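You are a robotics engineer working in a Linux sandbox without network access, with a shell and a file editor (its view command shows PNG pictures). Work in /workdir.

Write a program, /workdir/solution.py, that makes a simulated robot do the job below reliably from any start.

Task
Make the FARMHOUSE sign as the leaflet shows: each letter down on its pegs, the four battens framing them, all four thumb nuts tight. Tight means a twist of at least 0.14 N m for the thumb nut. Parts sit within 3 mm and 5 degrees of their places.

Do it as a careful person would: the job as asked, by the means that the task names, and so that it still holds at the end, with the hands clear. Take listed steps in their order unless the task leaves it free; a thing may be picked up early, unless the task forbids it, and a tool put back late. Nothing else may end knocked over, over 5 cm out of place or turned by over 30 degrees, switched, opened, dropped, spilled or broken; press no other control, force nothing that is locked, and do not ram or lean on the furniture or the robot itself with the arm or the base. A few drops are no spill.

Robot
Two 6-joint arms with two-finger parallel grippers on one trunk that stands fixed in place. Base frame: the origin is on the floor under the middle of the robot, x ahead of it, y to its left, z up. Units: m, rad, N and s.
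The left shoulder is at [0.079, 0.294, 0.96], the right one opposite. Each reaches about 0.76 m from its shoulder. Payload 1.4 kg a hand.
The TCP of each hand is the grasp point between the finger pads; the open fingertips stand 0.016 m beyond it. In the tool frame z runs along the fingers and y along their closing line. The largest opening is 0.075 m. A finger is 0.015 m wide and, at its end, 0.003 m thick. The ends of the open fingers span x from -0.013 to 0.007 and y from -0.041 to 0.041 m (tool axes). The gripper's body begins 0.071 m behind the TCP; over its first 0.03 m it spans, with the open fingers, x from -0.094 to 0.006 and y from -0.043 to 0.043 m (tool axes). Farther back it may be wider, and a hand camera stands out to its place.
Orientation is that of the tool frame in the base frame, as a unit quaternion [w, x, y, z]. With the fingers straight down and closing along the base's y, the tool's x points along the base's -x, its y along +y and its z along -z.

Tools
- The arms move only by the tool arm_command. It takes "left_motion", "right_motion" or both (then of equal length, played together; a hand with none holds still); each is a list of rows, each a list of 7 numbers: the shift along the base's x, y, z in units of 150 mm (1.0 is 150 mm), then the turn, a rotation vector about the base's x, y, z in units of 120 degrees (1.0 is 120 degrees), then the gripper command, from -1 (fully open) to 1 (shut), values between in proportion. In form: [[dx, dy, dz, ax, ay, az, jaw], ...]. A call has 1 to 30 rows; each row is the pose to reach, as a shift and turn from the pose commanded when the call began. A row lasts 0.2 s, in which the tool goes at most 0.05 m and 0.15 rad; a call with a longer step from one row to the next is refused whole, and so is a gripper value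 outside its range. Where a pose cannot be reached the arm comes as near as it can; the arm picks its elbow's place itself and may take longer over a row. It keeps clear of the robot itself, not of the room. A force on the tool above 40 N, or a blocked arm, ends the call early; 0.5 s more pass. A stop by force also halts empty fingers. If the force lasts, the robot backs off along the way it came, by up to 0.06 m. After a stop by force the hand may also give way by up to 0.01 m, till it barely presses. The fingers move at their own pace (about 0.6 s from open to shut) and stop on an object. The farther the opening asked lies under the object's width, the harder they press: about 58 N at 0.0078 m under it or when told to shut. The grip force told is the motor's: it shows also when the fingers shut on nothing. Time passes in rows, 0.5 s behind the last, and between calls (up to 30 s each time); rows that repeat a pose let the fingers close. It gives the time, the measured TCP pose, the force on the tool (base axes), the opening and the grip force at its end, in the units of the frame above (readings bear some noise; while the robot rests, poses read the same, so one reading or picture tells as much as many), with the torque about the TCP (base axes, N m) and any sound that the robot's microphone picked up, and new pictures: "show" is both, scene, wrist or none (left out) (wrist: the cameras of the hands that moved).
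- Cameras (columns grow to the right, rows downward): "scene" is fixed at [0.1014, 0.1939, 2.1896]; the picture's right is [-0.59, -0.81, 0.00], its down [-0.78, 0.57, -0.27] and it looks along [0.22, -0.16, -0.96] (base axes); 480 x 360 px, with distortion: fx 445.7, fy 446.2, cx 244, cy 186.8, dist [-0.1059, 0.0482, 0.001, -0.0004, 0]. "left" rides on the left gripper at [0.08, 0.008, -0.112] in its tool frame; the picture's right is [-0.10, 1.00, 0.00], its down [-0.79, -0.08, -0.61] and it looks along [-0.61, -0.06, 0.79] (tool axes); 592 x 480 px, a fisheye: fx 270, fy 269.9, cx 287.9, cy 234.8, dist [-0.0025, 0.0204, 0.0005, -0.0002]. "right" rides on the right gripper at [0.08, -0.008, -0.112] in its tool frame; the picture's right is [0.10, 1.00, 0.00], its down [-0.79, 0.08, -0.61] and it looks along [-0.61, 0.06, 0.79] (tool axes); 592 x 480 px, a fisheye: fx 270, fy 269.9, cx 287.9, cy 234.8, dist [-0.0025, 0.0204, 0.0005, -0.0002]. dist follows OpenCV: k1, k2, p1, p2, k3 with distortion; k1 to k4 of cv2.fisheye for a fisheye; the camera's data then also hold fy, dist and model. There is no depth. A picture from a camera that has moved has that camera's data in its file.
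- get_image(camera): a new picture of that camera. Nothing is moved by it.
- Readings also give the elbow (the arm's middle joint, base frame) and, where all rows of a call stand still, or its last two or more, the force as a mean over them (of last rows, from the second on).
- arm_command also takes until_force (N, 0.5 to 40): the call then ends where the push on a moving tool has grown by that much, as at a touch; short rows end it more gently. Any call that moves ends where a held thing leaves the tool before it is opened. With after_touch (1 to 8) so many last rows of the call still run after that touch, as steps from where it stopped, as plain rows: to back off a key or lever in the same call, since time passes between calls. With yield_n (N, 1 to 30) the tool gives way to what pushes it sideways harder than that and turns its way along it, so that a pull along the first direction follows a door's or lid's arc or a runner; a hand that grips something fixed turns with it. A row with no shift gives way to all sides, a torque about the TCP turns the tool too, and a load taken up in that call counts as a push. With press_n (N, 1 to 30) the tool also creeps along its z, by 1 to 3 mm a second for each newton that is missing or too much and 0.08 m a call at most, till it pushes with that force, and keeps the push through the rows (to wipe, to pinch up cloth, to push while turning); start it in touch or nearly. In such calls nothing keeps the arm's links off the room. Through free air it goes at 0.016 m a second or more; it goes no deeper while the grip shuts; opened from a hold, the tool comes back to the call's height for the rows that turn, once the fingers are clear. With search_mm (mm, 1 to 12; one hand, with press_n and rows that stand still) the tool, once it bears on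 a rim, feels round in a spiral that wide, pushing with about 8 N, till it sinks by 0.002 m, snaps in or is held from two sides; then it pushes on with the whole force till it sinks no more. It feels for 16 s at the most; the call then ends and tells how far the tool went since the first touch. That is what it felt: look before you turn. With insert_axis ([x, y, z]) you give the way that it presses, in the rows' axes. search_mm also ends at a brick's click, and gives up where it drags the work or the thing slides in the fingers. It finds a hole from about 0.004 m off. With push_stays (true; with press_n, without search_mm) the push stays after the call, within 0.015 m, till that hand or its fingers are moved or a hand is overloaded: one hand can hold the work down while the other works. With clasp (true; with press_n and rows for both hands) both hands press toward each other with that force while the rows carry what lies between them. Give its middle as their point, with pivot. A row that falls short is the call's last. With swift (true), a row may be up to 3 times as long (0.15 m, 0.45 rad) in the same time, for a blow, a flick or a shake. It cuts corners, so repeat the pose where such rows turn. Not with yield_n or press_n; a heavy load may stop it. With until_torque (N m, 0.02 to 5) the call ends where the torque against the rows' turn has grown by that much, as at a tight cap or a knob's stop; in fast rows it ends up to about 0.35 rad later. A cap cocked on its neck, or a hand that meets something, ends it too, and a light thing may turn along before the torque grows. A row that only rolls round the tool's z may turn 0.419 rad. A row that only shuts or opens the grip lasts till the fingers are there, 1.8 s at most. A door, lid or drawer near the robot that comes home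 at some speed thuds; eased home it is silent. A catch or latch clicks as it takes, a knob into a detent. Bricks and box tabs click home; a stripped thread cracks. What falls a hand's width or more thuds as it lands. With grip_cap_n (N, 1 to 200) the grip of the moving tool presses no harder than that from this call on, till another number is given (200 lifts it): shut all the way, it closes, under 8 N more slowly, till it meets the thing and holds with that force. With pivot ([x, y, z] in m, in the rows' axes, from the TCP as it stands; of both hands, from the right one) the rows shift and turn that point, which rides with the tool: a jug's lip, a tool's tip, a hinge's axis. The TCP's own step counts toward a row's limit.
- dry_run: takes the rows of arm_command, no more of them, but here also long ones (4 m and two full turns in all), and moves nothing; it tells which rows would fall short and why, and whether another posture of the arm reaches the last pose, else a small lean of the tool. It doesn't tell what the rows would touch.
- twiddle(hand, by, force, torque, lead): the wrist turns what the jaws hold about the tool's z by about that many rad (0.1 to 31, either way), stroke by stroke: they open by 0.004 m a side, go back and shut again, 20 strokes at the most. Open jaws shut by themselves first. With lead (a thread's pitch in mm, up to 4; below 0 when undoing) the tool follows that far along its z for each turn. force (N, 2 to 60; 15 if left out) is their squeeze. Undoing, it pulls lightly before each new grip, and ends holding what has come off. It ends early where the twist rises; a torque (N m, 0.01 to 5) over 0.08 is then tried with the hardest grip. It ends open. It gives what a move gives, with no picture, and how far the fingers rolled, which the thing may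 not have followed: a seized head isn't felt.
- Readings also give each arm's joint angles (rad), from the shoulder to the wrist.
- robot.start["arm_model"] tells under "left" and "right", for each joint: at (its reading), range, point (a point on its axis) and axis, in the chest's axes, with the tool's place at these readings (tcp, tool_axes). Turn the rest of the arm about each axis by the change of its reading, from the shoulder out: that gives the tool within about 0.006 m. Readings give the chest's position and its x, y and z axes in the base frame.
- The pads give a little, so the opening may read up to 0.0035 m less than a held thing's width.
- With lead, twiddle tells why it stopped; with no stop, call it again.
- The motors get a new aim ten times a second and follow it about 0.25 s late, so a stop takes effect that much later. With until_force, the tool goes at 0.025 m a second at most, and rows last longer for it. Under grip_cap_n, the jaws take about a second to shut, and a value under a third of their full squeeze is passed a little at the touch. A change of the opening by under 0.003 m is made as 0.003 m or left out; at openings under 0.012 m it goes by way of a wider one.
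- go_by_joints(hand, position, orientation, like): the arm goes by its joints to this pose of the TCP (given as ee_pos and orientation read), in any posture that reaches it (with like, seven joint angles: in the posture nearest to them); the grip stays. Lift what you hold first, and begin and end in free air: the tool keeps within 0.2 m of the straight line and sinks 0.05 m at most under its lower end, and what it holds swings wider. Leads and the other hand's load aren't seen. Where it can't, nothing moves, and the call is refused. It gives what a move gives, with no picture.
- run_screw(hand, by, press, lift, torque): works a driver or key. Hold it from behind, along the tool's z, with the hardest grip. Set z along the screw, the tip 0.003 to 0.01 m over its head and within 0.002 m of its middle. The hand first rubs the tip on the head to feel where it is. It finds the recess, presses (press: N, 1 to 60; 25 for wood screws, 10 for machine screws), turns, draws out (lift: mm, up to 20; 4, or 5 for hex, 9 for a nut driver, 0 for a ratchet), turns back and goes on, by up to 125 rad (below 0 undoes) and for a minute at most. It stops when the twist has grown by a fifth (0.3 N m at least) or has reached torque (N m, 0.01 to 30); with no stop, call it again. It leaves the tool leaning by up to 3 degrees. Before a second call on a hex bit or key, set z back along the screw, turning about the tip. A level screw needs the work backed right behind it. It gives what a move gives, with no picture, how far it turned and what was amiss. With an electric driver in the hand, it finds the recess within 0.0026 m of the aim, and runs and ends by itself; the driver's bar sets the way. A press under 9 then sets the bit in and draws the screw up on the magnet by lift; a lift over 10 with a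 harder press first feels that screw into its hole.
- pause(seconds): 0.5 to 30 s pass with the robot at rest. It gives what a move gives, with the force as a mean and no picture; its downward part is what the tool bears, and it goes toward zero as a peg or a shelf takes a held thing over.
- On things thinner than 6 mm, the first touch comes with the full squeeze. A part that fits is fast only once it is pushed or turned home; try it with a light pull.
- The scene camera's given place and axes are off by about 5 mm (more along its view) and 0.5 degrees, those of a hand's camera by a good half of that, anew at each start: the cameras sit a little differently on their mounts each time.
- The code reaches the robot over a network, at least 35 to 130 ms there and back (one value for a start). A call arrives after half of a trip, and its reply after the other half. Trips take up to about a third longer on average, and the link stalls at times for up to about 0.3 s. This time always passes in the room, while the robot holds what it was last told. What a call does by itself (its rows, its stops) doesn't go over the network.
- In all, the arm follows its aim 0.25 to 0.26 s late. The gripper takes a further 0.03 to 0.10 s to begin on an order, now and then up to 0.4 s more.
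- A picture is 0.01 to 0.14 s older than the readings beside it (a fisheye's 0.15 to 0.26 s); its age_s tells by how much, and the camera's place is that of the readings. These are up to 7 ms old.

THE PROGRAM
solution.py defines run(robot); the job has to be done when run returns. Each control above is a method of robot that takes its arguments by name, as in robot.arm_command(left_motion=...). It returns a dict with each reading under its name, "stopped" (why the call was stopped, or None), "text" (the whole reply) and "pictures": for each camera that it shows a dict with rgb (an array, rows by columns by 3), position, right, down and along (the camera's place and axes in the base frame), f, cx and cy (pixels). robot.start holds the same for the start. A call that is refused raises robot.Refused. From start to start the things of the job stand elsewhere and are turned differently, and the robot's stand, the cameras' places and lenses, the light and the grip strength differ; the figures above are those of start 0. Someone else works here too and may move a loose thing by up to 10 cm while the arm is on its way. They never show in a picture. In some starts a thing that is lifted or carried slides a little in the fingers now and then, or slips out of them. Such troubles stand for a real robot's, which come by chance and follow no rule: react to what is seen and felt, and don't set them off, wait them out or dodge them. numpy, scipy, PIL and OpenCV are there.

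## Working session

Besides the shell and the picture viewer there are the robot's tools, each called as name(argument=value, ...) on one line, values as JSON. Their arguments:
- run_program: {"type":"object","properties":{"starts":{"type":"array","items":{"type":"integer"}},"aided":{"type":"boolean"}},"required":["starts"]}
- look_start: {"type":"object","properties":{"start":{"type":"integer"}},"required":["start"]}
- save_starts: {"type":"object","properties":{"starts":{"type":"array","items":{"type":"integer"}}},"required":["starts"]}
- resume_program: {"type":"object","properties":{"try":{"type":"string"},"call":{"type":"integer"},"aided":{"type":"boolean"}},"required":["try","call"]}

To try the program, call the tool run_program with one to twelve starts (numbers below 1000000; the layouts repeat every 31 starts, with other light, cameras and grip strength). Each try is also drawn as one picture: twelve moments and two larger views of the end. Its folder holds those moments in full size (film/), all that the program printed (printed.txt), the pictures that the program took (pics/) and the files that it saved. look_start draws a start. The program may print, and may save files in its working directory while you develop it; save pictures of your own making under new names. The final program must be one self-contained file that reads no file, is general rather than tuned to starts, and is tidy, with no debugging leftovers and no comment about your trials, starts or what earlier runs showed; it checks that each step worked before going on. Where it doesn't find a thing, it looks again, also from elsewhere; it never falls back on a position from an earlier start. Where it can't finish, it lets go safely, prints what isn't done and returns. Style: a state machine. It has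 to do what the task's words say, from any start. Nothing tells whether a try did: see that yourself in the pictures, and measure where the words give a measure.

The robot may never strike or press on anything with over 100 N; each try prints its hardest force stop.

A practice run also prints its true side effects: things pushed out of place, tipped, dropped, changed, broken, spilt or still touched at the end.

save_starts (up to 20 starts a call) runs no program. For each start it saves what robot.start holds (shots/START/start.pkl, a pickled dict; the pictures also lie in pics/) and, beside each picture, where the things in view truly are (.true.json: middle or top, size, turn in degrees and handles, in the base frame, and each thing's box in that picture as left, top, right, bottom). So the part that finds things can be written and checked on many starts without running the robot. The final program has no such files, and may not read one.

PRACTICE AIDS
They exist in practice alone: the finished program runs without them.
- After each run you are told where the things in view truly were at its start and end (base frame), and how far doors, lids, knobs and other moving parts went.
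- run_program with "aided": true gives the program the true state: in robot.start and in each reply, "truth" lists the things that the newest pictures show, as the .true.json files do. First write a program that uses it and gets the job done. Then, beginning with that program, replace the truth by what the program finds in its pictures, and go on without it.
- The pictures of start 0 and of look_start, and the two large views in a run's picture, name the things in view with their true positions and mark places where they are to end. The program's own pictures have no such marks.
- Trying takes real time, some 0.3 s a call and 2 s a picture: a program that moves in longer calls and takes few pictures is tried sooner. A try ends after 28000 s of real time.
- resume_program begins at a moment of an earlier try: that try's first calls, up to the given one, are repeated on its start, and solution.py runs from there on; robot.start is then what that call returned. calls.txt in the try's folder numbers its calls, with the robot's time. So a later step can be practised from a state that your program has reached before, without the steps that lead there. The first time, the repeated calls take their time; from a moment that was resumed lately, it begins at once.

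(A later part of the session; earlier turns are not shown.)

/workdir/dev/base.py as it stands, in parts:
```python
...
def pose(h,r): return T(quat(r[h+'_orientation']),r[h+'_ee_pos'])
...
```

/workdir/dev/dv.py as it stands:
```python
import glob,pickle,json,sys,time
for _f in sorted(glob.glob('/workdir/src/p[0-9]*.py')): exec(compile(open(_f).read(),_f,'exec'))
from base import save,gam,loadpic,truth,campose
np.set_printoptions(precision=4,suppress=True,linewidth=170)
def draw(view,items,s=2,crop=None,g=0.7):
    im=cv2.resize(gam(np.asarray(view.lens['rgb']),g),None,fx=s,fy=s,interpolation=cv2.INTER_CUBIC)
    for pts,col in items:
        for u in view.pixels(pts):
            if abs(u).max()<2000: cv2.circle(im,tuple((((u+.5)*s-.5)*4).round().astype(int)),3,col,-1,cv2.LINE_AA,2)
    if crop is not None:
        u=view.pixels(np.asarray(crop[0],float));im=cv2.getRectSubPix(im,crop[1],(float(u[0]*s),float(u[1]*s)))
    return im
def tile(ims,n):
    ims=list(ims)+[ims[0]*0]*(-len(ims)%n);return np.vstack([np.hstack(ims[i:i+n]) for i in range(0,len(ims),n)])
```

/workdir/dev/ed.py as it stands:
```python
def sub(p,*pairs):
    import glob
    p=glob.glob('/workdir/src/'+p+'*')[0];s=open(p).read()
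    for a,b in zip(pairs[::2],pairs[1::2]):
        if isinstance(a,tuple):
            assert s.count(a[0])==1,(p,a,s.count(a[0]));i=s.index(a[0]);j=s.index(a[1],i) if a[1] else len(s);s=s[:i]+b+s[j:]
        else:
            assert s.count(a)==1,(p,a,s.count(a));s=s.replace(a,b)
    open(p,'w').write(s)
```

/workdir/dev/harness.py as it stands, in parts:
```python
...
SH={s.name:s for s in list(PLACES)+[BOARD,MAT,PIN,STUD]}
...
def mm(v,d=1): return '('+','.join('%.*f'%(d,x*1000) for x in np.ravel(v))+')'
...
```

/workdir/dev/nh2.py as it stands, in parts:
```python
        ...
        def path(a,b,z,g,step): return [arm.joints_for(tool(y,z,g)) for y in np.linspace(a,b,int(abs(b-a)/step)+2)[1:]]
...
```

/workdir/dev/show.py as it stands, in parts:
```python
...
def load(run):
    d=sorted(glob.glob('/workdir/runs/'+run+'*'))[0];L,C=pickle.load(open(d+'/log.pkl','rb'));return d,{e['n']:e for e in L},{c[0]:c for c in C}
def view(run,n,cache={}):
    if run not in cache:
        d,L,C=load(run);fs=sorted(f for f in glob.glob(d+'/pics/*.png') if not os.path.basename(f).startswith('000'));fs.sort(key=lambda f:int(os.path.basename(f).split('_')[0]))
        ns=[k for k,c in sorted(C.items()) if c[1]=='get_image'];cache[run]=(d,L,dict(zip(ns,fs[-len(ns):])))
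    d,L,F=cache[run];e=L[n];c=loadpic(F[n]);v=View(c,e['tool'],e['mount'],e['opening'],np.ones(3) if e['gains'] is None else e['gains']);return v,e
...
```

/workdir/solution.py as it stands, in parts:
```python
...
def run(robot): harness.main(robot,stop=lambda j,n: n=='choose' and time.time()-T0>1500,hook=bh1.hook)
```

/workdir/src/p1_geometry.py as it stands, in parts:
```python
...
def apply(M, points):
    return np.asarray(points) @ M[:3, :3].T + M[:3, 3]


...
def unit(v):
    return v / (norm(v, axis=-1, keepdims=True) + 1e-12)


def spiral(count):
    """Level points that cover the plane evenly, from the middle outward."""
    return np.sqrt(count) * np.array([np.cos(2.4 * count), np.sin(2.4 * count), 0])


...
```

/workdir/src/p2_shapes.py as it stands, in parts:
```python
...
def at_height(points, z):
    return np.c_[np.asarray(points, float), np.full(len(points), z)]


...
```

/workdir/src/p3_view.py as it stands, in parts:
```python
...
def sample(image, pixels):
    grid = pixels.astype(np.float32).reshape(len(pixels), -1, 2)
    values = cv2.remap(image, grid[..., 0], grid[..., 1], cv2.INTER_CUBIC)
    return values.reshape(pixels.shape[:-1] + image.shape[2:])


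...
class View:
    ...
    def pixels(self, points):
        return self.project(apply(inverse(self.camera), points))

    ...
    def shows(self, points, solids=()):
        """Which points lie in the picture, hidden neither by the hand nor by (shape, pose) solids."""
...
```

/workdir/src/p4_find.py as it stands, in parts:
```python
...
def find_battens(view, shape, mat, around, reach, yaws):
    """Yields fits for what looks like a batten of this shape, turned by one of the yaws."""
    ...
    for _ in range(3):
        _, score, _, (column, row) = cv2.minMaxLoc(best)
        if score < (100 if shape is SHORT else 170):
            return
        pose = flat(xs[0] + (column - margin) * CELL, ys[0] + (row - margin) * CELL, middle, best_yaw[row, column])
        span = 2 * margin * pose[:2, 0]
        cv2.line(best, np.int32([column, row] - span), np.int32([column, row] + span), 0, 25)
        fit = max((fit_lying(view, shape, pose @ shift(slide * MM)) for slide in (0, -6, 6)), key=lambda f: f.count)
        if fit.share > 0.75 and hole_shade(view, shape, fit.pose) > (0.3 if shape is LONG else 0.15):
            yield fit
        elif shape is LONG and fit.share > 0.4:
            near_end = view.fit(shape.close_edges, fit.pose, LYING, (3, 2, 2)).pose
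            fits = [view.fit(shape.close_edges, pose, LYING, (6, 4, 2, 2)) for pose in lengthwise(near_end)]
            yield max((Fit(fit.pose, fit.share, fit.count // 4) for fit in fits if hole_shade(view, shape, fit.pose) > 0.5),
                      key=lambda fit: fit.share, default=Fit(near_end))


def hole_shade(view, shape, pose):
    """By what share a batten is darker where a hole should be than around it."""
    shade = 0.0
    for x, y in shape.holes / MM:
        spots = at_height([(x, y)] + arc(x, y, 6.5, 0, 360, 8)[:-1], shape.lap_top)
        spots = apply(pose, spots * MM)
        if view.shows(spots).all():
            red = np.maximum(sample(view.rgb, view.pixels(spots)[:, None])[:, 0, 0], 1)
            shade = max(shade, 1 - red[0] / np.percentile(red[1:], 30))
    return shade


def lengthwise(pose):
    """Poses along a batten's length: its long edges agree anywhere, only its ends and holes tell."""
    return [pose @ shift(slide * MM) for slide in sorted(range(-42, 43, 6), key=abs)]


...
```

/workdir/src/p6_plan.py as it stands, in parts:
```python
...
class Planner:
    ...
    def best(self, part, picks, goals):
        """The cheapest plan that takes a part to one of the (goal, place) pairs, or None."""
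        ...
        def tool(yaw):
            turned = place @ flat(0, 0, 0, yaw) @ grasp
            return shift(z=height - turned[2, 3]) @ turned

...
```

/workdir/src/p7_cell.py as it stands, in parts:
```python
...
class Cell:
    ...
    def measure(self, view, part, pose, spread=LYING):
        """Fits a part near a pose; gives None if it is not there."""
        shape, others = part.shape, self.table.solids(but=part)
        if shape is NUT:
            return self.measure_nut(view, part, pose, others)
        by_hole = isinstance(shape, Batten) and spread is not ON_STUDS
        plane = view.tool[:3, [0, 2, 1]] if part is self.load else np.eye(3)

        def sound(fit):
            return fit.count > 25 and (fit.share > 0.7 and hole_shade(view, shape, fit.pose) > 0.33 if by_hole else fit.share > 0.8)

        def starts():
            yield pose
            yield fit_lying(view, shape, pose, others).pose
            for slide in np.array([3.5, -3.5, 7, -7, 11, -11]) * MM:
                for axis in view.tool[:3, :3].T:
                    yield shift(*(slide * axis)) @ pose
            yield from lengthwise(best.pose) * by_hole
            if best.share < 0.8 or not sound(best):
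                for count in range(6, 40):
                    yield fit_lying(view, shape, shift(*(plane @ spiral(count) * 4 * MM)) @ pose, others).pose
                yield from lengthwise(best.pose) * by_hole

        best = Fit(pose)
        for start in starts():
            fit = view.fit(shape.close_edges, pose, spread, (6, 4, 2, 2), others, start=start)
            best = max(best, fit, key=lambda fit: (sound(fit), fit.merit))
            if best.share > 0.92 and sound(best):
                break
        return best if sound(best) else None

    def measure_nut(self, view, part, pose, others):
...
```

View /workdir/v/o.png

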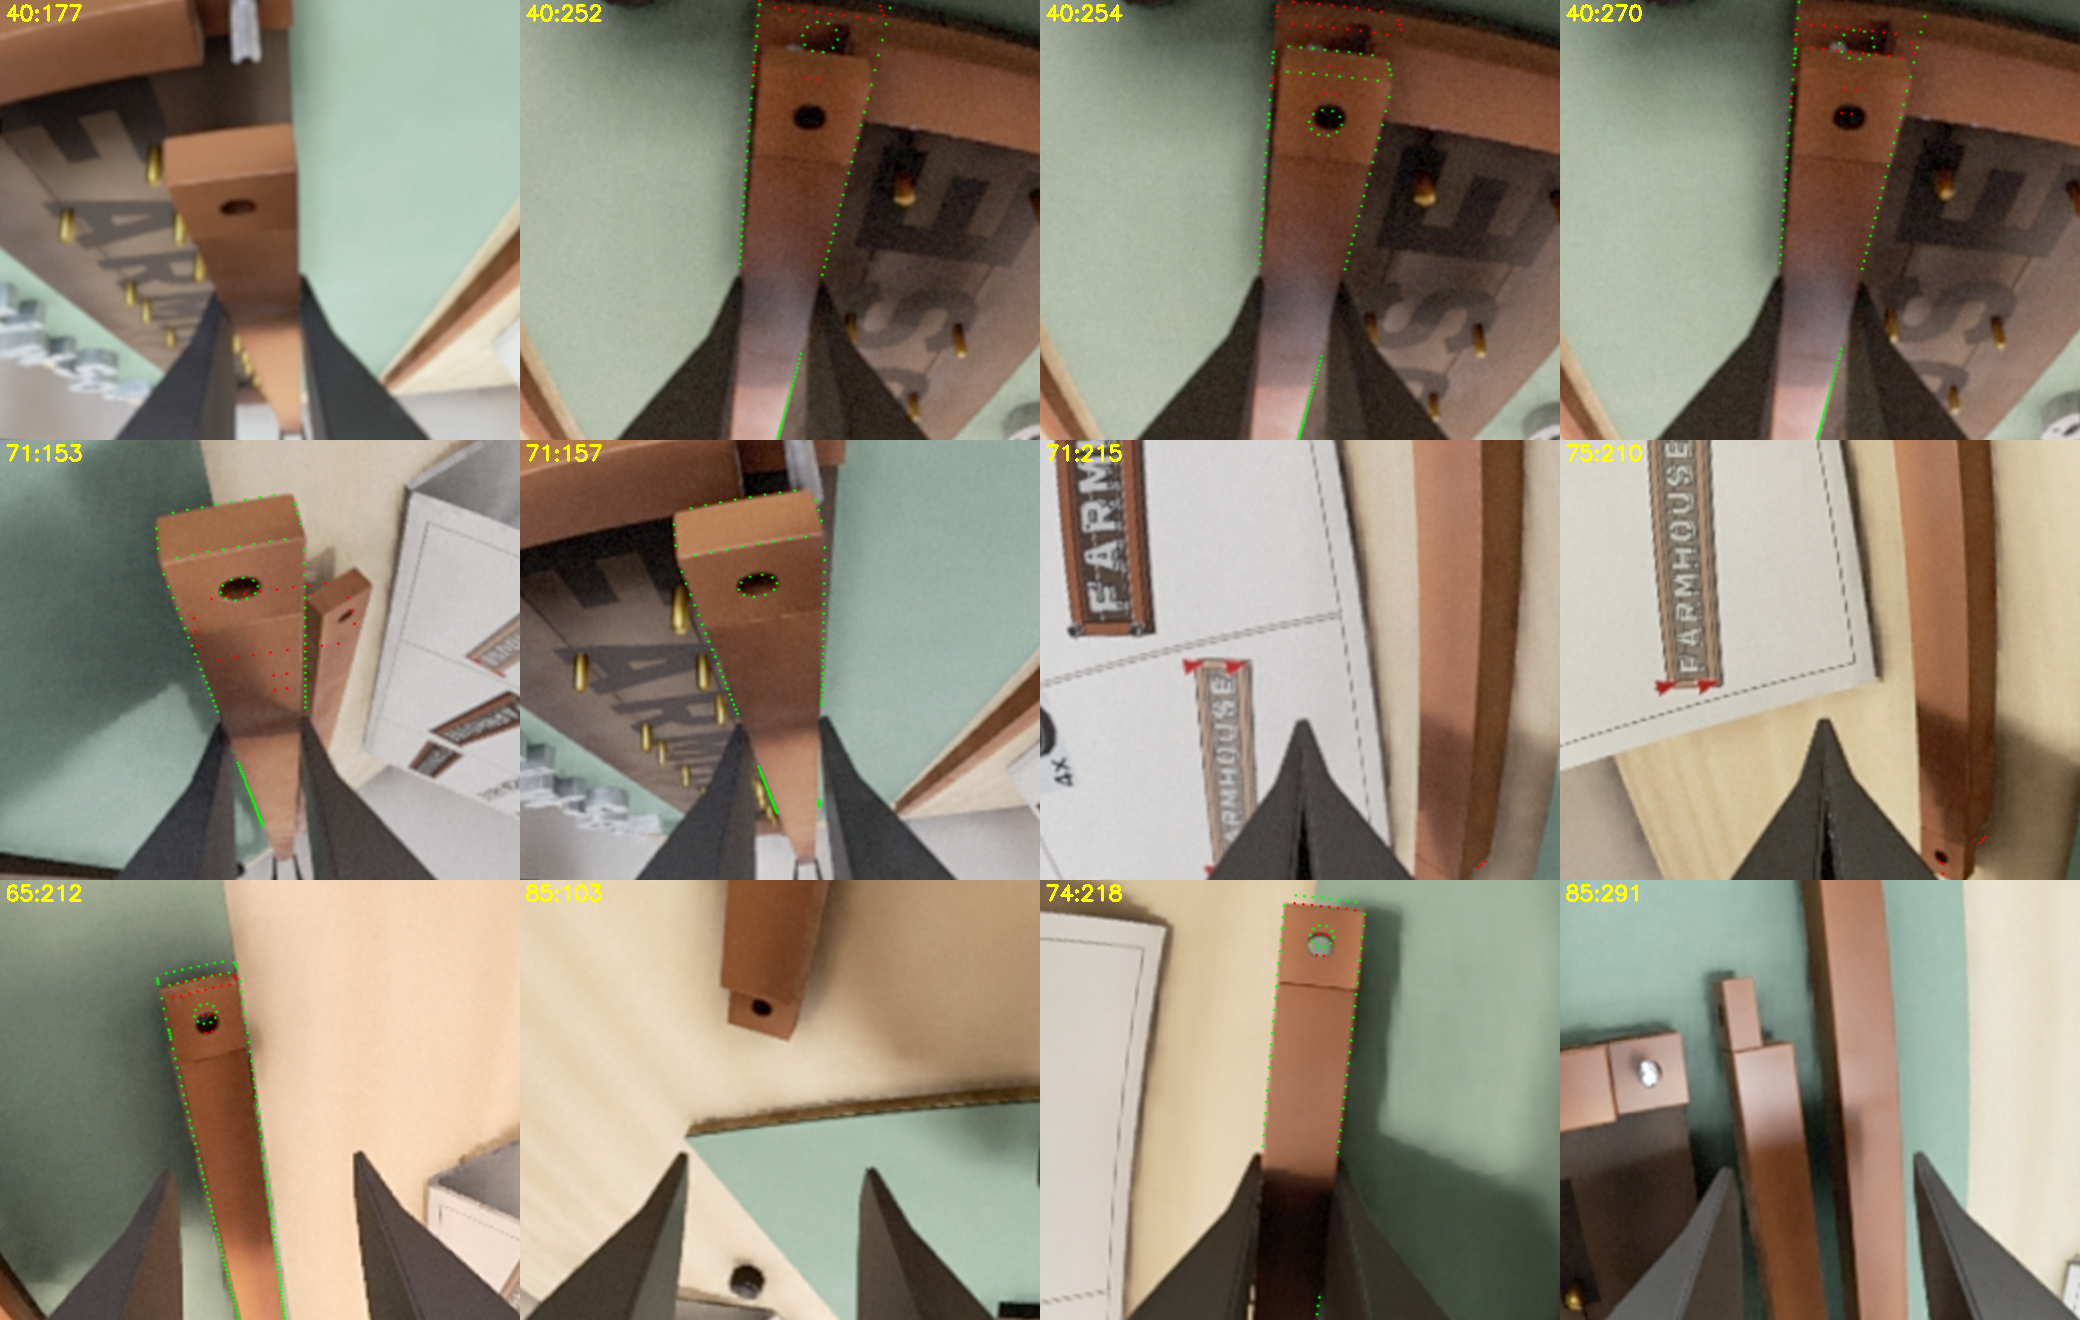

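```bash
cd /workdir/dev; cat > x33.py <<'EOF'
from ed import *
sub('p4', ('def hole_shade(', 'def lengthwise('), '''def hole_contrast(view, shape, pose):
    """How much the colour where a batten's hole should be differs from all around it; None if none is in sight."""
    contrasts = []
    for x, y in shape.holes / MM:
        spots = apply(pose, at_height(arc(x, y, 1, 0, 360, 4)[:-1] + arc(x, y, 6, 0, 360, 8)[:-1], shape.lap_top) * MM)
        if view.shows(spots).all():
            colours = np.log(np.maximum(sample(view.rgb, view.pixels(spots)[:, None])[:, 0], 0) + 10)
            contrasts.append(norm(colours[:4, None] - colours[4:], axis=2).min())
    return max(contrasts, default=None)


def hole_shade(view, shape, pose):
    """By what share a batten is darker where a hole should be than around it."""
    shade = 0.0
    for x, y in shape.holes / MM:
        spots = at_height([(x, y)] + arc(x, y, 6.5, 0, 360, 8)[:-1], shape.lap_top)
        spots = apply(pose, spots * MM)
        if view.shows(spots).all():
            red = np.maximum(sample(view.rgb, view.pixels(spots)[:, None])[:, 0, 0], 1)
            shade = max(shade, 1 - red[0] / np.percentile(red[1:], 30))
    return shade


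''')
EOF
python3 x33.py; cat > hc1.py <<'EOF'
from show import *
R=pickle.load(open('/tmp/mb_before.pkl','rb'));out=[]
for r in R:
    if r[10] is None or r[2]=='check': continue
    v,e=view(r[0],r[1]);sh=SH[r[3]];c=hole_contrast(v,sh,r[10]);out.append((r[0][:3]+':'+r[0][-2:],r[1],r[2],r[7],-1 if c is None else c))
c=np.array([o[4] for o in out]);print(len(c),np.percentile(c[c>=0],[1,3,5,10,25,50,90]).round(2))
for o in out:
    if o[4]<.7: print(*o[:4],'%.2f'%o[4])
v,e=view('032_start40',177);p0=e['fits'][0][1]
so=[(SH[a],b) for a,b in e['solids'] if a!='long batten']
for s in (so,()):
    f=v.fit(LONG.close_edges,p0,IN_HAND,(6,4,2,2),s);print(f.share,f.count,mm((f.pose-p0)[:3,3]),hole_contrast(v,LONG,f.pose))
print([(a,mm(b[:3,3],0)) for a,b in e['solids'] if 'batten' in a])
EOF
python3 hc1.py
```

```text
1043 [0.06 0.42 0.67 1.04 1.72 2.22 3.16]
032:32 120 carry 1.00/71 h0.57 0.70
032:32 124 align 0.99/74 h0.58 0.60
032:32 141 align 0.96/70 h0.64 0.69
032:32 172 align 0.99/79 h0.57 0.69
032:40 95 carry 0.95/104 h0.42 0.40
032:40 252 align 0.88/102 h0.00 0.10
032:40 254 align 0.90/99 h0.00 0.03
032:40 256 align 0.88/103 h0.00 0.07
032:40 258 align 0.86/97 h0.00 0.08
032:40 260 align 0.91/101 h0.00 0.07
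032:40 262 align 0.89/102 h0.00 0.05
032:40 266 align 0.88/95 h0.11 0.04
032:40 270 align 0.90/100 h0.16 0.09
032:40 272 align 0.88/96 h0.00 0.04
032:40 274 align 0.88/101 h0.00 0.03
032:40 276 align 0.88/103 h0.62 0.13
032:40 278 align 0.91/106 h0.00 0.03
032:40 280 align 0.90/100 h0.00 0.12
032:40 282 align 0.87/97 h0.00 0.05
032:44 95 carry 0.95/102 h0.65 0.56
032:44 327 carry 0.97/74 h0.49 0.63
032:44 328 carry 1.00/68 h0.61 0.66
032:44 331 align 0.89/79 h0.58 0.61
032:44 334 align 0.98/82 h0.57 0.68
032:65 76 carry 1.00/109 h0.42 0.59
032:67 61 carry 0.99/103 h0.79 0.32
032:71 107 carry 0.94/92 h0.87 0.42
032:71 153 carry 0.84/94 h0.00 0.03
032:74 89 carry 0.98/102 h0.77 0.68
032:85 197 approach 0.86/131 h0.92 0.44
032:85 245 approach 0.92/217 h0.86 0.52
032:85 289 carry 1.00/87 h0.43 0.58
031:16 88 carry 0.89/93 h0.65 0.63
031:16 136 align 1.00/39 h0.00 0.09
031:16 139 align 1.00/26 h0.00 0.17
031:32 128 align 0.95/75 h0.45 0.47
031:32 131 align 0.99/76 h0.56 0.67
031:32 134 align 0.95/72 h0.41 0.42
031:32 137 align 0.96/73 h0.45 0.54
031:32 140 align 0.95/73 h0.51 0.58
031:32 152 align 1.00/30 h0.00 0.19
031:32 155 align 0.97/34 h0.00 0.12
031:32 158 align 1.00/33 h0.00 0.24
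031:32 161 align 1.00/32 h0.00 0.50
031:32 164 align 0.91/48 h0.00 0.09
031:32 219 carry 0.96/74 h0.54 0.70
031:32 229 align 0.99/75 h0.60 0.69
031:65 78 carry 0.96/102 h0.65 0.59
031:65 159 align 0.95/55 h0.00 0.59
031:65 171 align 1.00/31 h0.00 0.28
031:67 61 carry 0.97/100 h0.87 0.35
031:71 100 carry 0.96/93 h0.74 0.68
031:71 215 drag 0.99/175 h0.00 -1.00
031:71 275 drag 0.96/185 h0.00 -1.00
031:74 115 carry 0.97/102 h0.76 0.66
031:74 165 align 1.00/48 h0.00 0.13
031:74 168 align 0.97/60 h0.00 0.09
031:75 89 carry 0.99/101 h0.90 0.67
031:75 210 drag 0.94/179 h0.00 -1.00
031:75 250 approach 0.87/139 h0.10 0.03
031:75 267 approach 0.88/149 h0.84 0.26
031:79 247 align 0.88/42 h0.00 0.61
031:85 291 approach 0.85/128 h0.23 0.06
031:89 153 align 1.00/46 h0.00 0.04
0.5841584158415841 59 (0.7,-1.8,1.2) 0.91602397
0.5841584158415841 59 (0.7,-1.8,1.2) 0.91602397
[('short batten', '(290,0,9)'), ('short batten', '(-290,0,9)'), ('long batten', '(86,201,-9)'), ('long batten', '(-0,53,48)')]
```

```bash
cd /workdir/dev; cat > hc2.py <<'EOF'
from show import *
import dv
from multiprocessing import Pool
def hc(view,shape,pose):
    contrasts=[]
    for x, y in shape.holes / MM:
        spots = apply(pose, at_height([(x, y)] + arc(x, y, 6, 0, 360, 8)[:-1], shape.lap_top) * MM)
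        if view.shows(spots).all():
            colours = np.log(np.maximum(sample(view.rgb, view.pixels(spots)[:, None])[:, 0], 0) + 10)
            contrasts.append(norm(colours[1:] - colours[0], axis=1).min())
    return max(contrasts, default=-1)
hs=dv.hole_shade
def one(run):
    d,L,C=load(run);out=[];dv.hole_shade=lambda *a:1
    spots=[0.045*unit(spiral(k))[:2]+(s*x,y) for k in range(1) for s in(1,-1) for x,y in SURVEY]
    first=min(n for n,e in L.items() if e['state']=='approach')
    for n,e in L.items():
        if n<first and e['state']=='survey':
            v,_=view(run,n);sight=v.tool[:3,:3]@np.array([-np.sin(20*DEG),0,np.cos(20*DEG)]);spot=v.eye+sight*(MAT_Z-v.eye[2])/sight[2]
            spot=np.r_[min(spots,key=lambda s:norm(s-spot[:2])),MAT_Z]
            for sh,re,ya in((SHORT,.19,np.arange(0,180,4)*DEG),(LONG,.35,np.arange(-21,21.1,1.5)*DEG)):
                for f in find_battens(v,sh,MAT_Z,spot,re,ya):
                    if f.share>.75: out.append((run[-2:],n,sh.name[:5],mm(f.pose[:3,3],0),'%.2f/%d'%(f.share,f.count),round(float(hs(v,sh,f.pose)),2),round(float(hc(v,sh,f.pose)),2)))
    return out
if __name__=='__main__':
    R=pickle.load(open('/tmp/mb_before.pkl','rb'));out=[]
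    for r in R:
        if r[10] is None or r[2]=='check' or r[0][:3]=='031' and r[2]=='align': continue
        v,e=view(r[0],r[1]);sh=SH[r[3]];c=hc(v,sh,r[10])
        if c<.5: print(r[0][:3]+':'+r[0][-2:],r[1],r[2],r[7],'%.2f'%c)
    runs=[os.path.basename(d) for d in sorted(glob.glob('/workdir/runs/032*'))]
    O=sum(Pool(2).map(one,runs),[]);print(len(O))
    for o in O:
        if o[5]<.4 or o[6]<.45: print(*o)
EOF
python3 hc2.py
```

```text
032:40 95 carry 0.95/104 h0.42 0.48
032:40 252 align 0.88/102 h0.00 0.16
032:40 254 align 0.90/99 h0.00 0.03
032:40 256 align 0.88/103 h0.00 0.11
032:40 258 align 0.86/97 h0.00 0.08
032:40 260 align 0.91/101 h0.00 0.12
032:40 262 align 0.89/102 h0.00 0.07
032:40 266 align 0.88/95 h0.11 0.08
032:40 270 align 0.90/100 h0.16 0.16
032:40 272 align 0.88/96 h0.00 0.04
032:40 274 align 0.88/101 h0.00 0.04
032:40 276 align 0.88/103 h0.62 0.10
032:40 278 align 0.91/106 h0.00 0.13
032:40 280 align 0.90/100 h0.00 0.06
032:40 282 align 0.87/97 h0.00 0.02
032:71 153 carry 0.84/94 h0.00 0.04
031:71 215 drag 0.99/175 h0.00 -1.00
031:71 275 drag 0.96/185 h0.00 -1.00
031:75 210 drag 0.94/179 h0.00 -1.00
031:75 250 approach 0.87/139 h0.10 0.07
031:85 291 approach 0.85/128 h0.23 0.45
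125
32 31 long  (148,159,-2) 0.94/272 0.0 -1.0
32 48 long  (-43,159,-2) 0.89/407 0.0 -1.0
39 32 long  (125,160,-2) 0.99/271 0.0 -1.0
40 39 long  (110,189,-4) 0.98/123 0.01 0.03
40 39 long  (43,164,-5) 0.93/105 0.0 0.06
44 38 long  (17,158,1) 0.81/522 0.02 0.08
65 34 long  (84,206,-4) 0.98/261 0.0 -1.0
65 38 long  (93,209,-4) 0.77/501 0.25 0.51
65 60 long  (-36,205,5) 0.90/68 0.09 0.06
65 62 long  (-75,158,-1) 0.99/438 0.18 0.28
67 34 long  (42,159,-2) 0.94/479 0.0 -1.0
67 38 long  (-5,106,-0) 0.95/576 0.0 0.11
67 38 long  (17,155,1) 0.96/624 0.29 0.56
67 47 long  (-35,159,-3) 0.93/398 0.0 -1.0
71 39 long  (104,190,-4) 0.99/125 0.09 0.28
71 39 long  (25,160,-3) 0.95/103 0.0 0.15
75 33 short (409,41,-1) 0.95/106 0.43 0.41
79 38 long  (106,158,-1) 0.79/514 0.08 0.04
79 47 long  (-39,158,-2) 0.91/416 0.0 -1.0
79 54 long  (112,157,-2) 0.80/516 0.09 0.06
79 60 long  (101,109,-0) 0.88/376 0.0 0.04
79 62 long  (5,107,-1) 0.97/273 0.0 -1.0
79 62 long  (-71,158,-1) 0.98/244 0.0 -1.0
82 38 long  (17,155,0) 0.94/606 0.25 0.56
85 38 long  (2,101,1) 0.82/481 0.0 0.02
85 38 long  (6,120,0) 0.79/511 0.0 0.01
85 51 long  (-49,100,0) 0.89/542 0.0 0.13
85 60 long  (-58,138,-10) 0.93/62 0.3 0.47
85 60 long  (112,105,0) 0.90/370 0.0 -1.0
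```

```bash
cd /workdir/dev; cat > x34.py <<'EOF'
from ed import *
sub('p4', ('def hole_contrast(', 'def lengthwise('), '''def hole_contrast(view, shape, pose, unseen=0.0):
    """How much the colour where a batten's hole should be differs from all around it."""
    contrasts = []
    for x, y in shape.holes / MM:
        spots = apply(pose, at_height([(x, y)] + arc(x, y, 6, 0, 360, 8)[:-1], shape.lap_top) * MM)
        if view.shows(spots).all():
            colours = np.log(np.maximum(sample(view.rgb, view.pixels(spots)[:, None])[:, 0], 0) + 10)
            contrasts.append(norm(colours[1:] - colours[0], axis=1).min())
    return max(contrasts, default=unseen)


''', '''hole_shade(view, shape, fit.pose) > (0.3 if shape is LONG else 0.15)''', '''hole_contrast(view, shape, fit.pose) > (0.3 if shape is LONG else 0.2)''',
'''            yield max((Fit(fit.pose, fit.share, fit.count // 4) for fit in fits if hole_shade(view, shape, fit.pose) > 0.5),
                      key=lambda fit: fit.share, default=Fit(near_end))
''', '''            yield max((Fit(fit.pose, fit.share, fit.count // 4) for fit in fits if hole_contrast(view, shape, fit.pose) > 0.6),
                      key=lambda fit: fit.share, default=Fit(near_end))
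''')
sub('p7', ('''        def sound(fit):''', '        def starts('), '''        def trust(fit):
            contrast = hole_contrast(view, shape, fit.pose, 0.3) if by_hole else 0.3
            return (fit.share + np.interp(contrast, (0.15, 0.3, 0.8), (-0.3, 0, 0.25))) * (fit.count > 25)

''', '''            if best.share < 0.8 or not sound(best):
''', '''            if trust(best) < 0.8 + 0.2 * by_hole:
''', '''            best = max(best, fit, key=lambda fit: (sound(fit), fit.merit))
            if best.share > 0.92 and sound(best):
                break
        return best if sound(best) else None
''', '''            best = max(best, fit, key=trust if by_hole else lambda fit: fit.merit)
            if trust(best) > 0.92 + 0.23 * by_hole:
                break
        return best if trust(best) > 0.8 else None
''')
EOF
python3 x34.py; sed -i 's/hole_shade/hole_contrast/' mb1.py fb2.py; (time python3 mb1.py 032 031) 2>&1 | grep -v "^031.* align" | cut -c1-160
```

```text
1170 mean t 0.32 max 7.3
032_start32 192 approach long batten 1.8s 0.89/126 h2.34 (6,3,-0) (8,4,-2)
032_start40 59 approach short batten 0.1s 0.92/141 h1.96 (-3,-2,1) (-2,-3,-2)
032_start40 177 align long batten 6.1s 0.66/63 h1.30 (1,-0,-1) False
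032_start40 218 approach long batten 0.1s 0.90/130 h2.97 (1,2,-4) (1,1,-3)
032_start40 252 align long batten 1.8s 0.86/89 h2.07 (2,1,3) (13,1,2)
032_start40 254 align long batten 1.7s 0.87/90 h2.45 (-10,0,3) (-2,0,2)
032_start40 256 align long batten 1.6s 0.86/90 h2.29 (-9,-0,-0) (3,-0,-1)
032_start40 258 align long batten 1.6s 0.82/85 h2.15 (-12,0,1) (0,-0,-0)
032_start40 260 align long batten 1.7s 0.88/94 h2.52 (-12,0,1) (-4,0,0)
032_start40 262 align long batten 1.7s 0.84/91 h2.19 (-8,-0,-0) (-0,0,0)
032_start40 266 align long batten 1.1s 0.90/91 h2.46 (-9,-0,-1) (-5,-0,-1)
032_start40 270 align long batten 1.7s 0.83/87 h2.50 (-3,0,1) (0,0,1)
032_start40 272 align long batten 1.7s 0.84/88 h2.55 (-4,0,0) (1,-0,-0)
032_start40 274 align long batten 1.6s 0.88/93 h2.39 (-6,-0,-0) (3,-0,0)
032_start40 276 align long batten 1.6s 0.88/92 h2.60 (-8,0,0) (6,-0,-1)
032_start40 278 align long batten 1.8s 0.84/87 h2.29 (-14,0,3) (-1,0,2)
032_start40 280 align long batten 1.7s 0.83/90 h2.33 (-12,0,0) (-4,-0,-1)
032_start40 282 align long batten 1.7s 0.82/85 h2.14 (-9,-0,-0) (-1,-0,-2)
032_start65 123 approach long batten 1.6s 0.90/142 h1.63 (1,2,-1) (1,3,-2)
032_start65 212 approach long batten 1.9s 0.85/135 h2.55 (11,-1,2) (11,-1,0)
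032_start65 213 approach long batten 1.2s 1.00/168 h3.38 (11,4,-4) (11,4,-3)
032_start67 202 approach long batten 0.6s 0.90/210 h1.97 (0,11,-2) (-2,11,-3)
032_start71 59 approach short batten 7.3s 0.90/116 h1.70 (21,17,1) (22,17,-1)
032_start71 153 carry long batten 2.7s 0.90/92 h2.42 (-2,0,-15) (-2,5,0)
032_start71 157 align long batten 6.1s 0.87/95 h1.59 (-1,-4,-16) False
032_start75 184 approach long batten 1.8s 0.89/116 h3.57 (-2,4,-11) (1,2,0)
032_start75 187 approach long batten 1.6s 0.89/110 h4.26 (-1,2,-3) (0,0,0)
032_start79 224 approach long batten 1.0s 0.93/157 h2.79 (5,8,-2) (4,10,-5)
032_start85 103 approach short batten 5.4s None None False
032_start85 197 approach long batten 0.3s 0.94/66 h3.45 (4,-1,-2) (-1,-5,5)
032_start85 245 approach long batten 0.6s 0.91/206 h2.70 (1,8,-2) (-3,8,-3)
032_start85 276 approach long batten 0.4s 0.91/128 h2.67 (-3,4,-3) (-5,5,-5)
032_start85 279 approach long batten 1.9s 0.97/144 h2.33 (0,-2,4) (-4,1,-0)
032_start85 289 carry long batten 1.6s 1.00/96 h0.58 (2,1,-7) (2,1,-9)
031_start16 160 approach long batten 0.9s 0.92/143 h2.05 (-3,5,3) (-2,5,1)
031_start16 163 approach long batten 1.8s 0.94/147 h2.19 (-0,-0,-0) (1,1,-2)
031_start32 190 approach long batten 1.0s 0.91/126 h2.28 (12,3,-2) (0,3,3)
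031_start32 191 approach long batten 1.5s 0.95/189 h2.50 (11,6,-0) (-2,6,-2)
031_start39 86 approach short batten 5.8s None None False
031_start39 120 approach short batten 3.7s 0.98/187 h2.76 (2,-22,-7) False
031_start39 163 approach short batten 2.3s 0.92/176 h2.75 (2,-11,-8) False
031_start39 173 approach short batten 1.1s 0.98/175 h2.37 (2,-11,-7) False
031_start39 183 approach short batten 1.2s 0.98/174 h2.42 (3,-11,-7) False
031_start39 193 approach short batten 2.1s 0.97/171 h2.38 (3,-10,-7) False
031_start65 206 approach long batten 0.0s 0.92/141 h2.37 (2,1,-2) (2,0,-1)
031_start67 164 approach long batten 1.7s 0.87/148 h2.29 (0,2,-4) (-1,0,-1)
031_start71 215 drag long batten 6.1s 1.00/94 h0.00 (0,-4,-2) (1,-4,-3)
031_start71 275 drag long batten 6.2s 0.99/200 h0.00 (-3,13,-12) (-14,10,-7)
031_start74 187 approach long batten 2.1s 0.99/167 h3.83 (-4,9,-5) False
031_start75 172 approach long batten 1.4s 0.98/145 h3.52 (-11,-5,1) (1,-5,-1)
031_start75 174 approach long batten 0.3s 0.91/125 h1.56 (-5,1,-2) (1,-1,2)
031_start75 183 carry long batten 1.6s 0.76/76 h1.61 (0,-1,-10) False
031_start75 210 drag long batten 6.3s 0.99/198 h0.00 (5,6,-3) (-1,6,-3)
031_start75 211 drag long batten 4.6s 0.73/75 h3.22 (7,-1,-0) (-12,-4,11)
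031_start75 233 approach long batten 0.9s 0.99/176 h2.36 (0,14,-9) (8,14,-7)
031_start75 250 approach long batten 1.6s 0.99/173 h2.19 (0,14,-8) (-8,5,10)
031_start75 267 approach long batten 1.0s 0.98/175 h2.31 (-1,15,-8) (-8,5,12)
031_start79 158 approach long batten 0.9s 1.00/153 h2.65 (-8,7,-3) (-1,7,-1)
031_start79 214 approach long batten 0.2s 0.90/145 h2.33 (4,-1,3) (5,-1,5)
031_start82 66 carry short batten 1.0s 0.94/85 h1.68 (-3,0,0) (-2,0,-1)
031_start82 186 approach long batten 1.5s 0.88/140 h3.53 (-6,5,-1) (3,7,-5)
031_start82 187 approach long batten 1.0s 0.91/146 h2.53 (-6,5,1) False
031_start82 203 approach long batten 1.4s 0.90/142 h2.44 (9,-2,4) (4,-2,6)
031_start85 163 approach long batten 1.4s 0.84/112 h2.27 (35,-3,7) False
031_start85 184 approach long batten 0.2s 0.92/113 h4.00 (-1,2,-1) (-1,-1,-0)
031_start85 218 carry long batten 0.8s 0.95/105 h3.29 (-2,-0,-12) False
031_start85 291 approach long batten 4.4s 0.85/128 h0.45 (25,-1,-8) False
031_start85 311 approach long batten 1.8s None None False

real	1m18.774s
user	2m31.815s
sys	0m0.845s
```

```bash
cd /workdir/dev; cat > x35.py <<'EOF'
from ed import *
sub('p7', ('''        def trust(fit):''', '        def starts('), '''        def credit(fit):
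            contrast = hole_contrast(view, shape, fit.pose, 0.3) if by_hole else 0.3
            return np.interp(contrast, (0.15, 0.3, 0.8), (-0.3, 0, 0.25)) if fit.count > 25 else -1

''', '''            if trust(best) < 0.8 + 0.2 * by_hole:
''', '''            if best.share + credit(best) < 0.8 + 0.15 * by_hole:
''', '''            best = max(best, fit, key=trust if by_hole else lambda fit: fit.merit)
            if trust(best) > 0.92 + 0.23 * by_hole:
                break
        return best if trust(best) > 0.8 else None
''', '''            best = max(best, fit, key=lambda fit: fit.merit + 200 * credit(fit))
            if best.share + credit(best) > 0.92 + 0.25 * by_hole:
                break
        return best if best.share + credit(best) > 0.8 else None
''', '''        """Fits a part near a pose; gives None if it is not there."""''', '''        """Fits a part near a pose, or gives None; a batten's hole counts for or against a fit."""''')
EOF
python3 x35.py; (time python3 mb1.py 032 031) 2>&1 | grep -v "^031.* align" | cut -c1-160
```

```text
1170 mean t 0.33 max 7.0
032_start32 192 approach long batten 1.8s 0.92/131 h2.35 (6,3,-0) (8,4,-2)
032_start40 177 align long batten 5.7s 0.66/63 h1.30 (1,-0,-1) False
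032_start40 252 align long batten 1.2s 0.86/89 h2.07 (2,1,3) (13,1,2)
032_start40 254 align long batten 1.2s 0.87/90 h2.45 (-10,0,3) (-2,0,2)
032_start40 256 align long batten 1.3s 0.86/90 h2.29 (-9,-0,-0) (3,-0,-1)
032_start40 258 align long batten 1.3s 0.82/85 h2.15 (-12,0,1) (0,-0,-0)
032_start40 260 align long batten 1.3s 0.88/94 h2.52 (-12,0,1) (-4,0,0)
032_start40 262 align long batten 1.3s 0.84/91 h2.19 (-8,-0,-0) (-0,0,0)
032_start40 266 align long batten 1.3s 0.90/91 h2.46 (-9,-0,-1) (-5,-0,-1)
032_start40 270 align long batten 1.2s 0.83/87 h2.50 (-3,0,1) (0,0,1)
032_start40 272 align long batten 1.3s 0.84/88 h2.55 (-4,0,0) (1,-0,-0)
032_start40 274 align long batten 1.4s 0.88/93 h2.39 (-6,-0,-0) (3,-0,0)
032_start40 276 align long batten 1.4s 0.88/92 h2.60 (-8,0,0) (6,-0,-1)
032_start40 278 align long batten 1.3s 0.84/87 h2.29 (-14,0,3) (-1,0,2)
032_start40 280 align long batten 1.4s 0.83/90 h2.33 (-12,0,0) (-4,-0,-1)
032_start40 282 align long batten 1.4s 0.82/85 h2.14 (-9,-0,-0) (-1,-0,-2)
032_start65 212 approach long batten 1.7s 0.85/135 h2.55 (11,-1,2) (11,-1,0)
032_start65 213 approach long batten 1.0s 1.00/168 h3.38 (11,4,-4) (11,4,-3)
032_start71 59 approach short batten 7.0s 0.90/116 h1.70 (21,17,1) (22,17,-1)
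032_start71 153 carry long batten 4.5s 0.90/92 h2.42 (-2,0,-15) (-2,5,0)
032_start71 157 align long batten 4.6s 0.87/95 h1.59 (-1,-4,-16) False
032_start79 224 approach long batten 1.5s 0.90/170 h2.78 (5,8,-2) (4,10,-5)
032_start85 103 approach short batten 4.1s None None False
032_start85 276 approach long batten 1.3s 0.98/145 h2.59 (-1,2,-1) (-5,5,-5)
032_start85 279 approach long batten 1.4s 0.97/144 h2.33 (0,-2,4) (-4,1,-0)
032_start85 289 carry long batten 1.3s 1.00/97 h0.58 (2,1,-7) (2,1,-9)
031_start16 160 approach long batten 1.4s 0.92/143 h2.05 (-3,5,3) (-2,5,1)
031_start16 163 approach long batten 1.4s 0.94/147 h2.19 (-0,-0,-0) (1,1,-2)
031_start32 190 approach long batten 1.7s 0.94/135 h2.27 (12,3,-1) (0,3,3)
031_start32 191 approach long batten 1.4s 0.95/189 h2.50 (11,6,-0) (-2,6,-2)
031_start39 86 approach short batten 4.8s None None False
031_start39 120 approach short batten 3.1s 0.98/187 h2.76 (2,-22,-7) False
031_start39 163 approach short batten 2.1s 0.92/176 h2.75 (2,-11,-8) False
031_start39 173 approach short batten 1.2s 0.98/175 h2.37 (2,-11,-7) False
031_start39 183 approach short batten 1.1s 0.98/174 h2.42 (3,-11,-7) False
031_start39 193 approach short batten 1.7s 0.89/157 h2.39 (3,-10,-7) False
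031_start67 217 approach long batten 1.7s 0.93/149 h2.55 (1,-0,-1) (2,2,-4)
031_start71 275 drag long batten 2.0s 0.99/200 h0.00 (-4,13,-13) (-14,10,-7)
031_start74 187 approach long batten 1.9s 0.88/161 h3.82 (-5,6,-0) False
031_start75 172 approach long batten 1.2s 0.98/145 h3.52 (-11,-5,1) (1,-5,-1)
031_start75 174 approach long batten 1.6s 0.91/126 h1.56 (-5,1,-2) (1,-1,2)
031_start75 183 carry long batten 1.3s 0.76/76 h1.61 (0,-1,-10) False
031_start75 210 drag long batten 1.4s 0.99/198 h0.00 (5,6,-3) (-1,6,-3)
031_start75 211 drag long batten 4.7s 0.73/75 h3.22 (7,-1,-0) (-12,-4,11)
031_start75 233 approach long batten 0.8s 0.99/176 h2.36 (0,14,-9) (8,14,-7)
031_start75 250 approach long batten 1.5s 0.99/173 h2.19 (0,14,-8) (-8,5,10)
031_start75 267 approach long batten 0.9s 0.98/175 h2.31 (-1,15,-8) (-8,5,12)
031_start79 158 approach long batten 1.0s 1.00/153 h2.65 (-8,7,-3) (-1,7,-1)
031_start82 66 carry short batten 1.1s 0.94/85 h1.68 (-3,0,0) (-2,0,-1)
031_start82 186 approach long batten 1.4s 0.88/140 h3.53 (-6,5,-1) (3,7,-5)
031_start82 187 approach long batten 1.6s 0.92/144 h2.53 (-6,5,1) False
031_start82 203 approach long batten 0.9s 0.90/142 h2.44 (9,-2,4) (4,-2,6)
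031_start85 163 approach long batten 1.5s 0.84/112 h2.27 (35,-3,7) False
031_start85 218 carry long batten 0.9s 0.95/105 h3.29 (-2,-0,-12) False
031_start85 291 approach long batten 3.4s 0.85/128 h0.45 (25,-1,-8) False
031_start85 311 approach long batten 2.1s None None False

real	1m21.753s
user	2m39.641s
sys	0m0.680s
```

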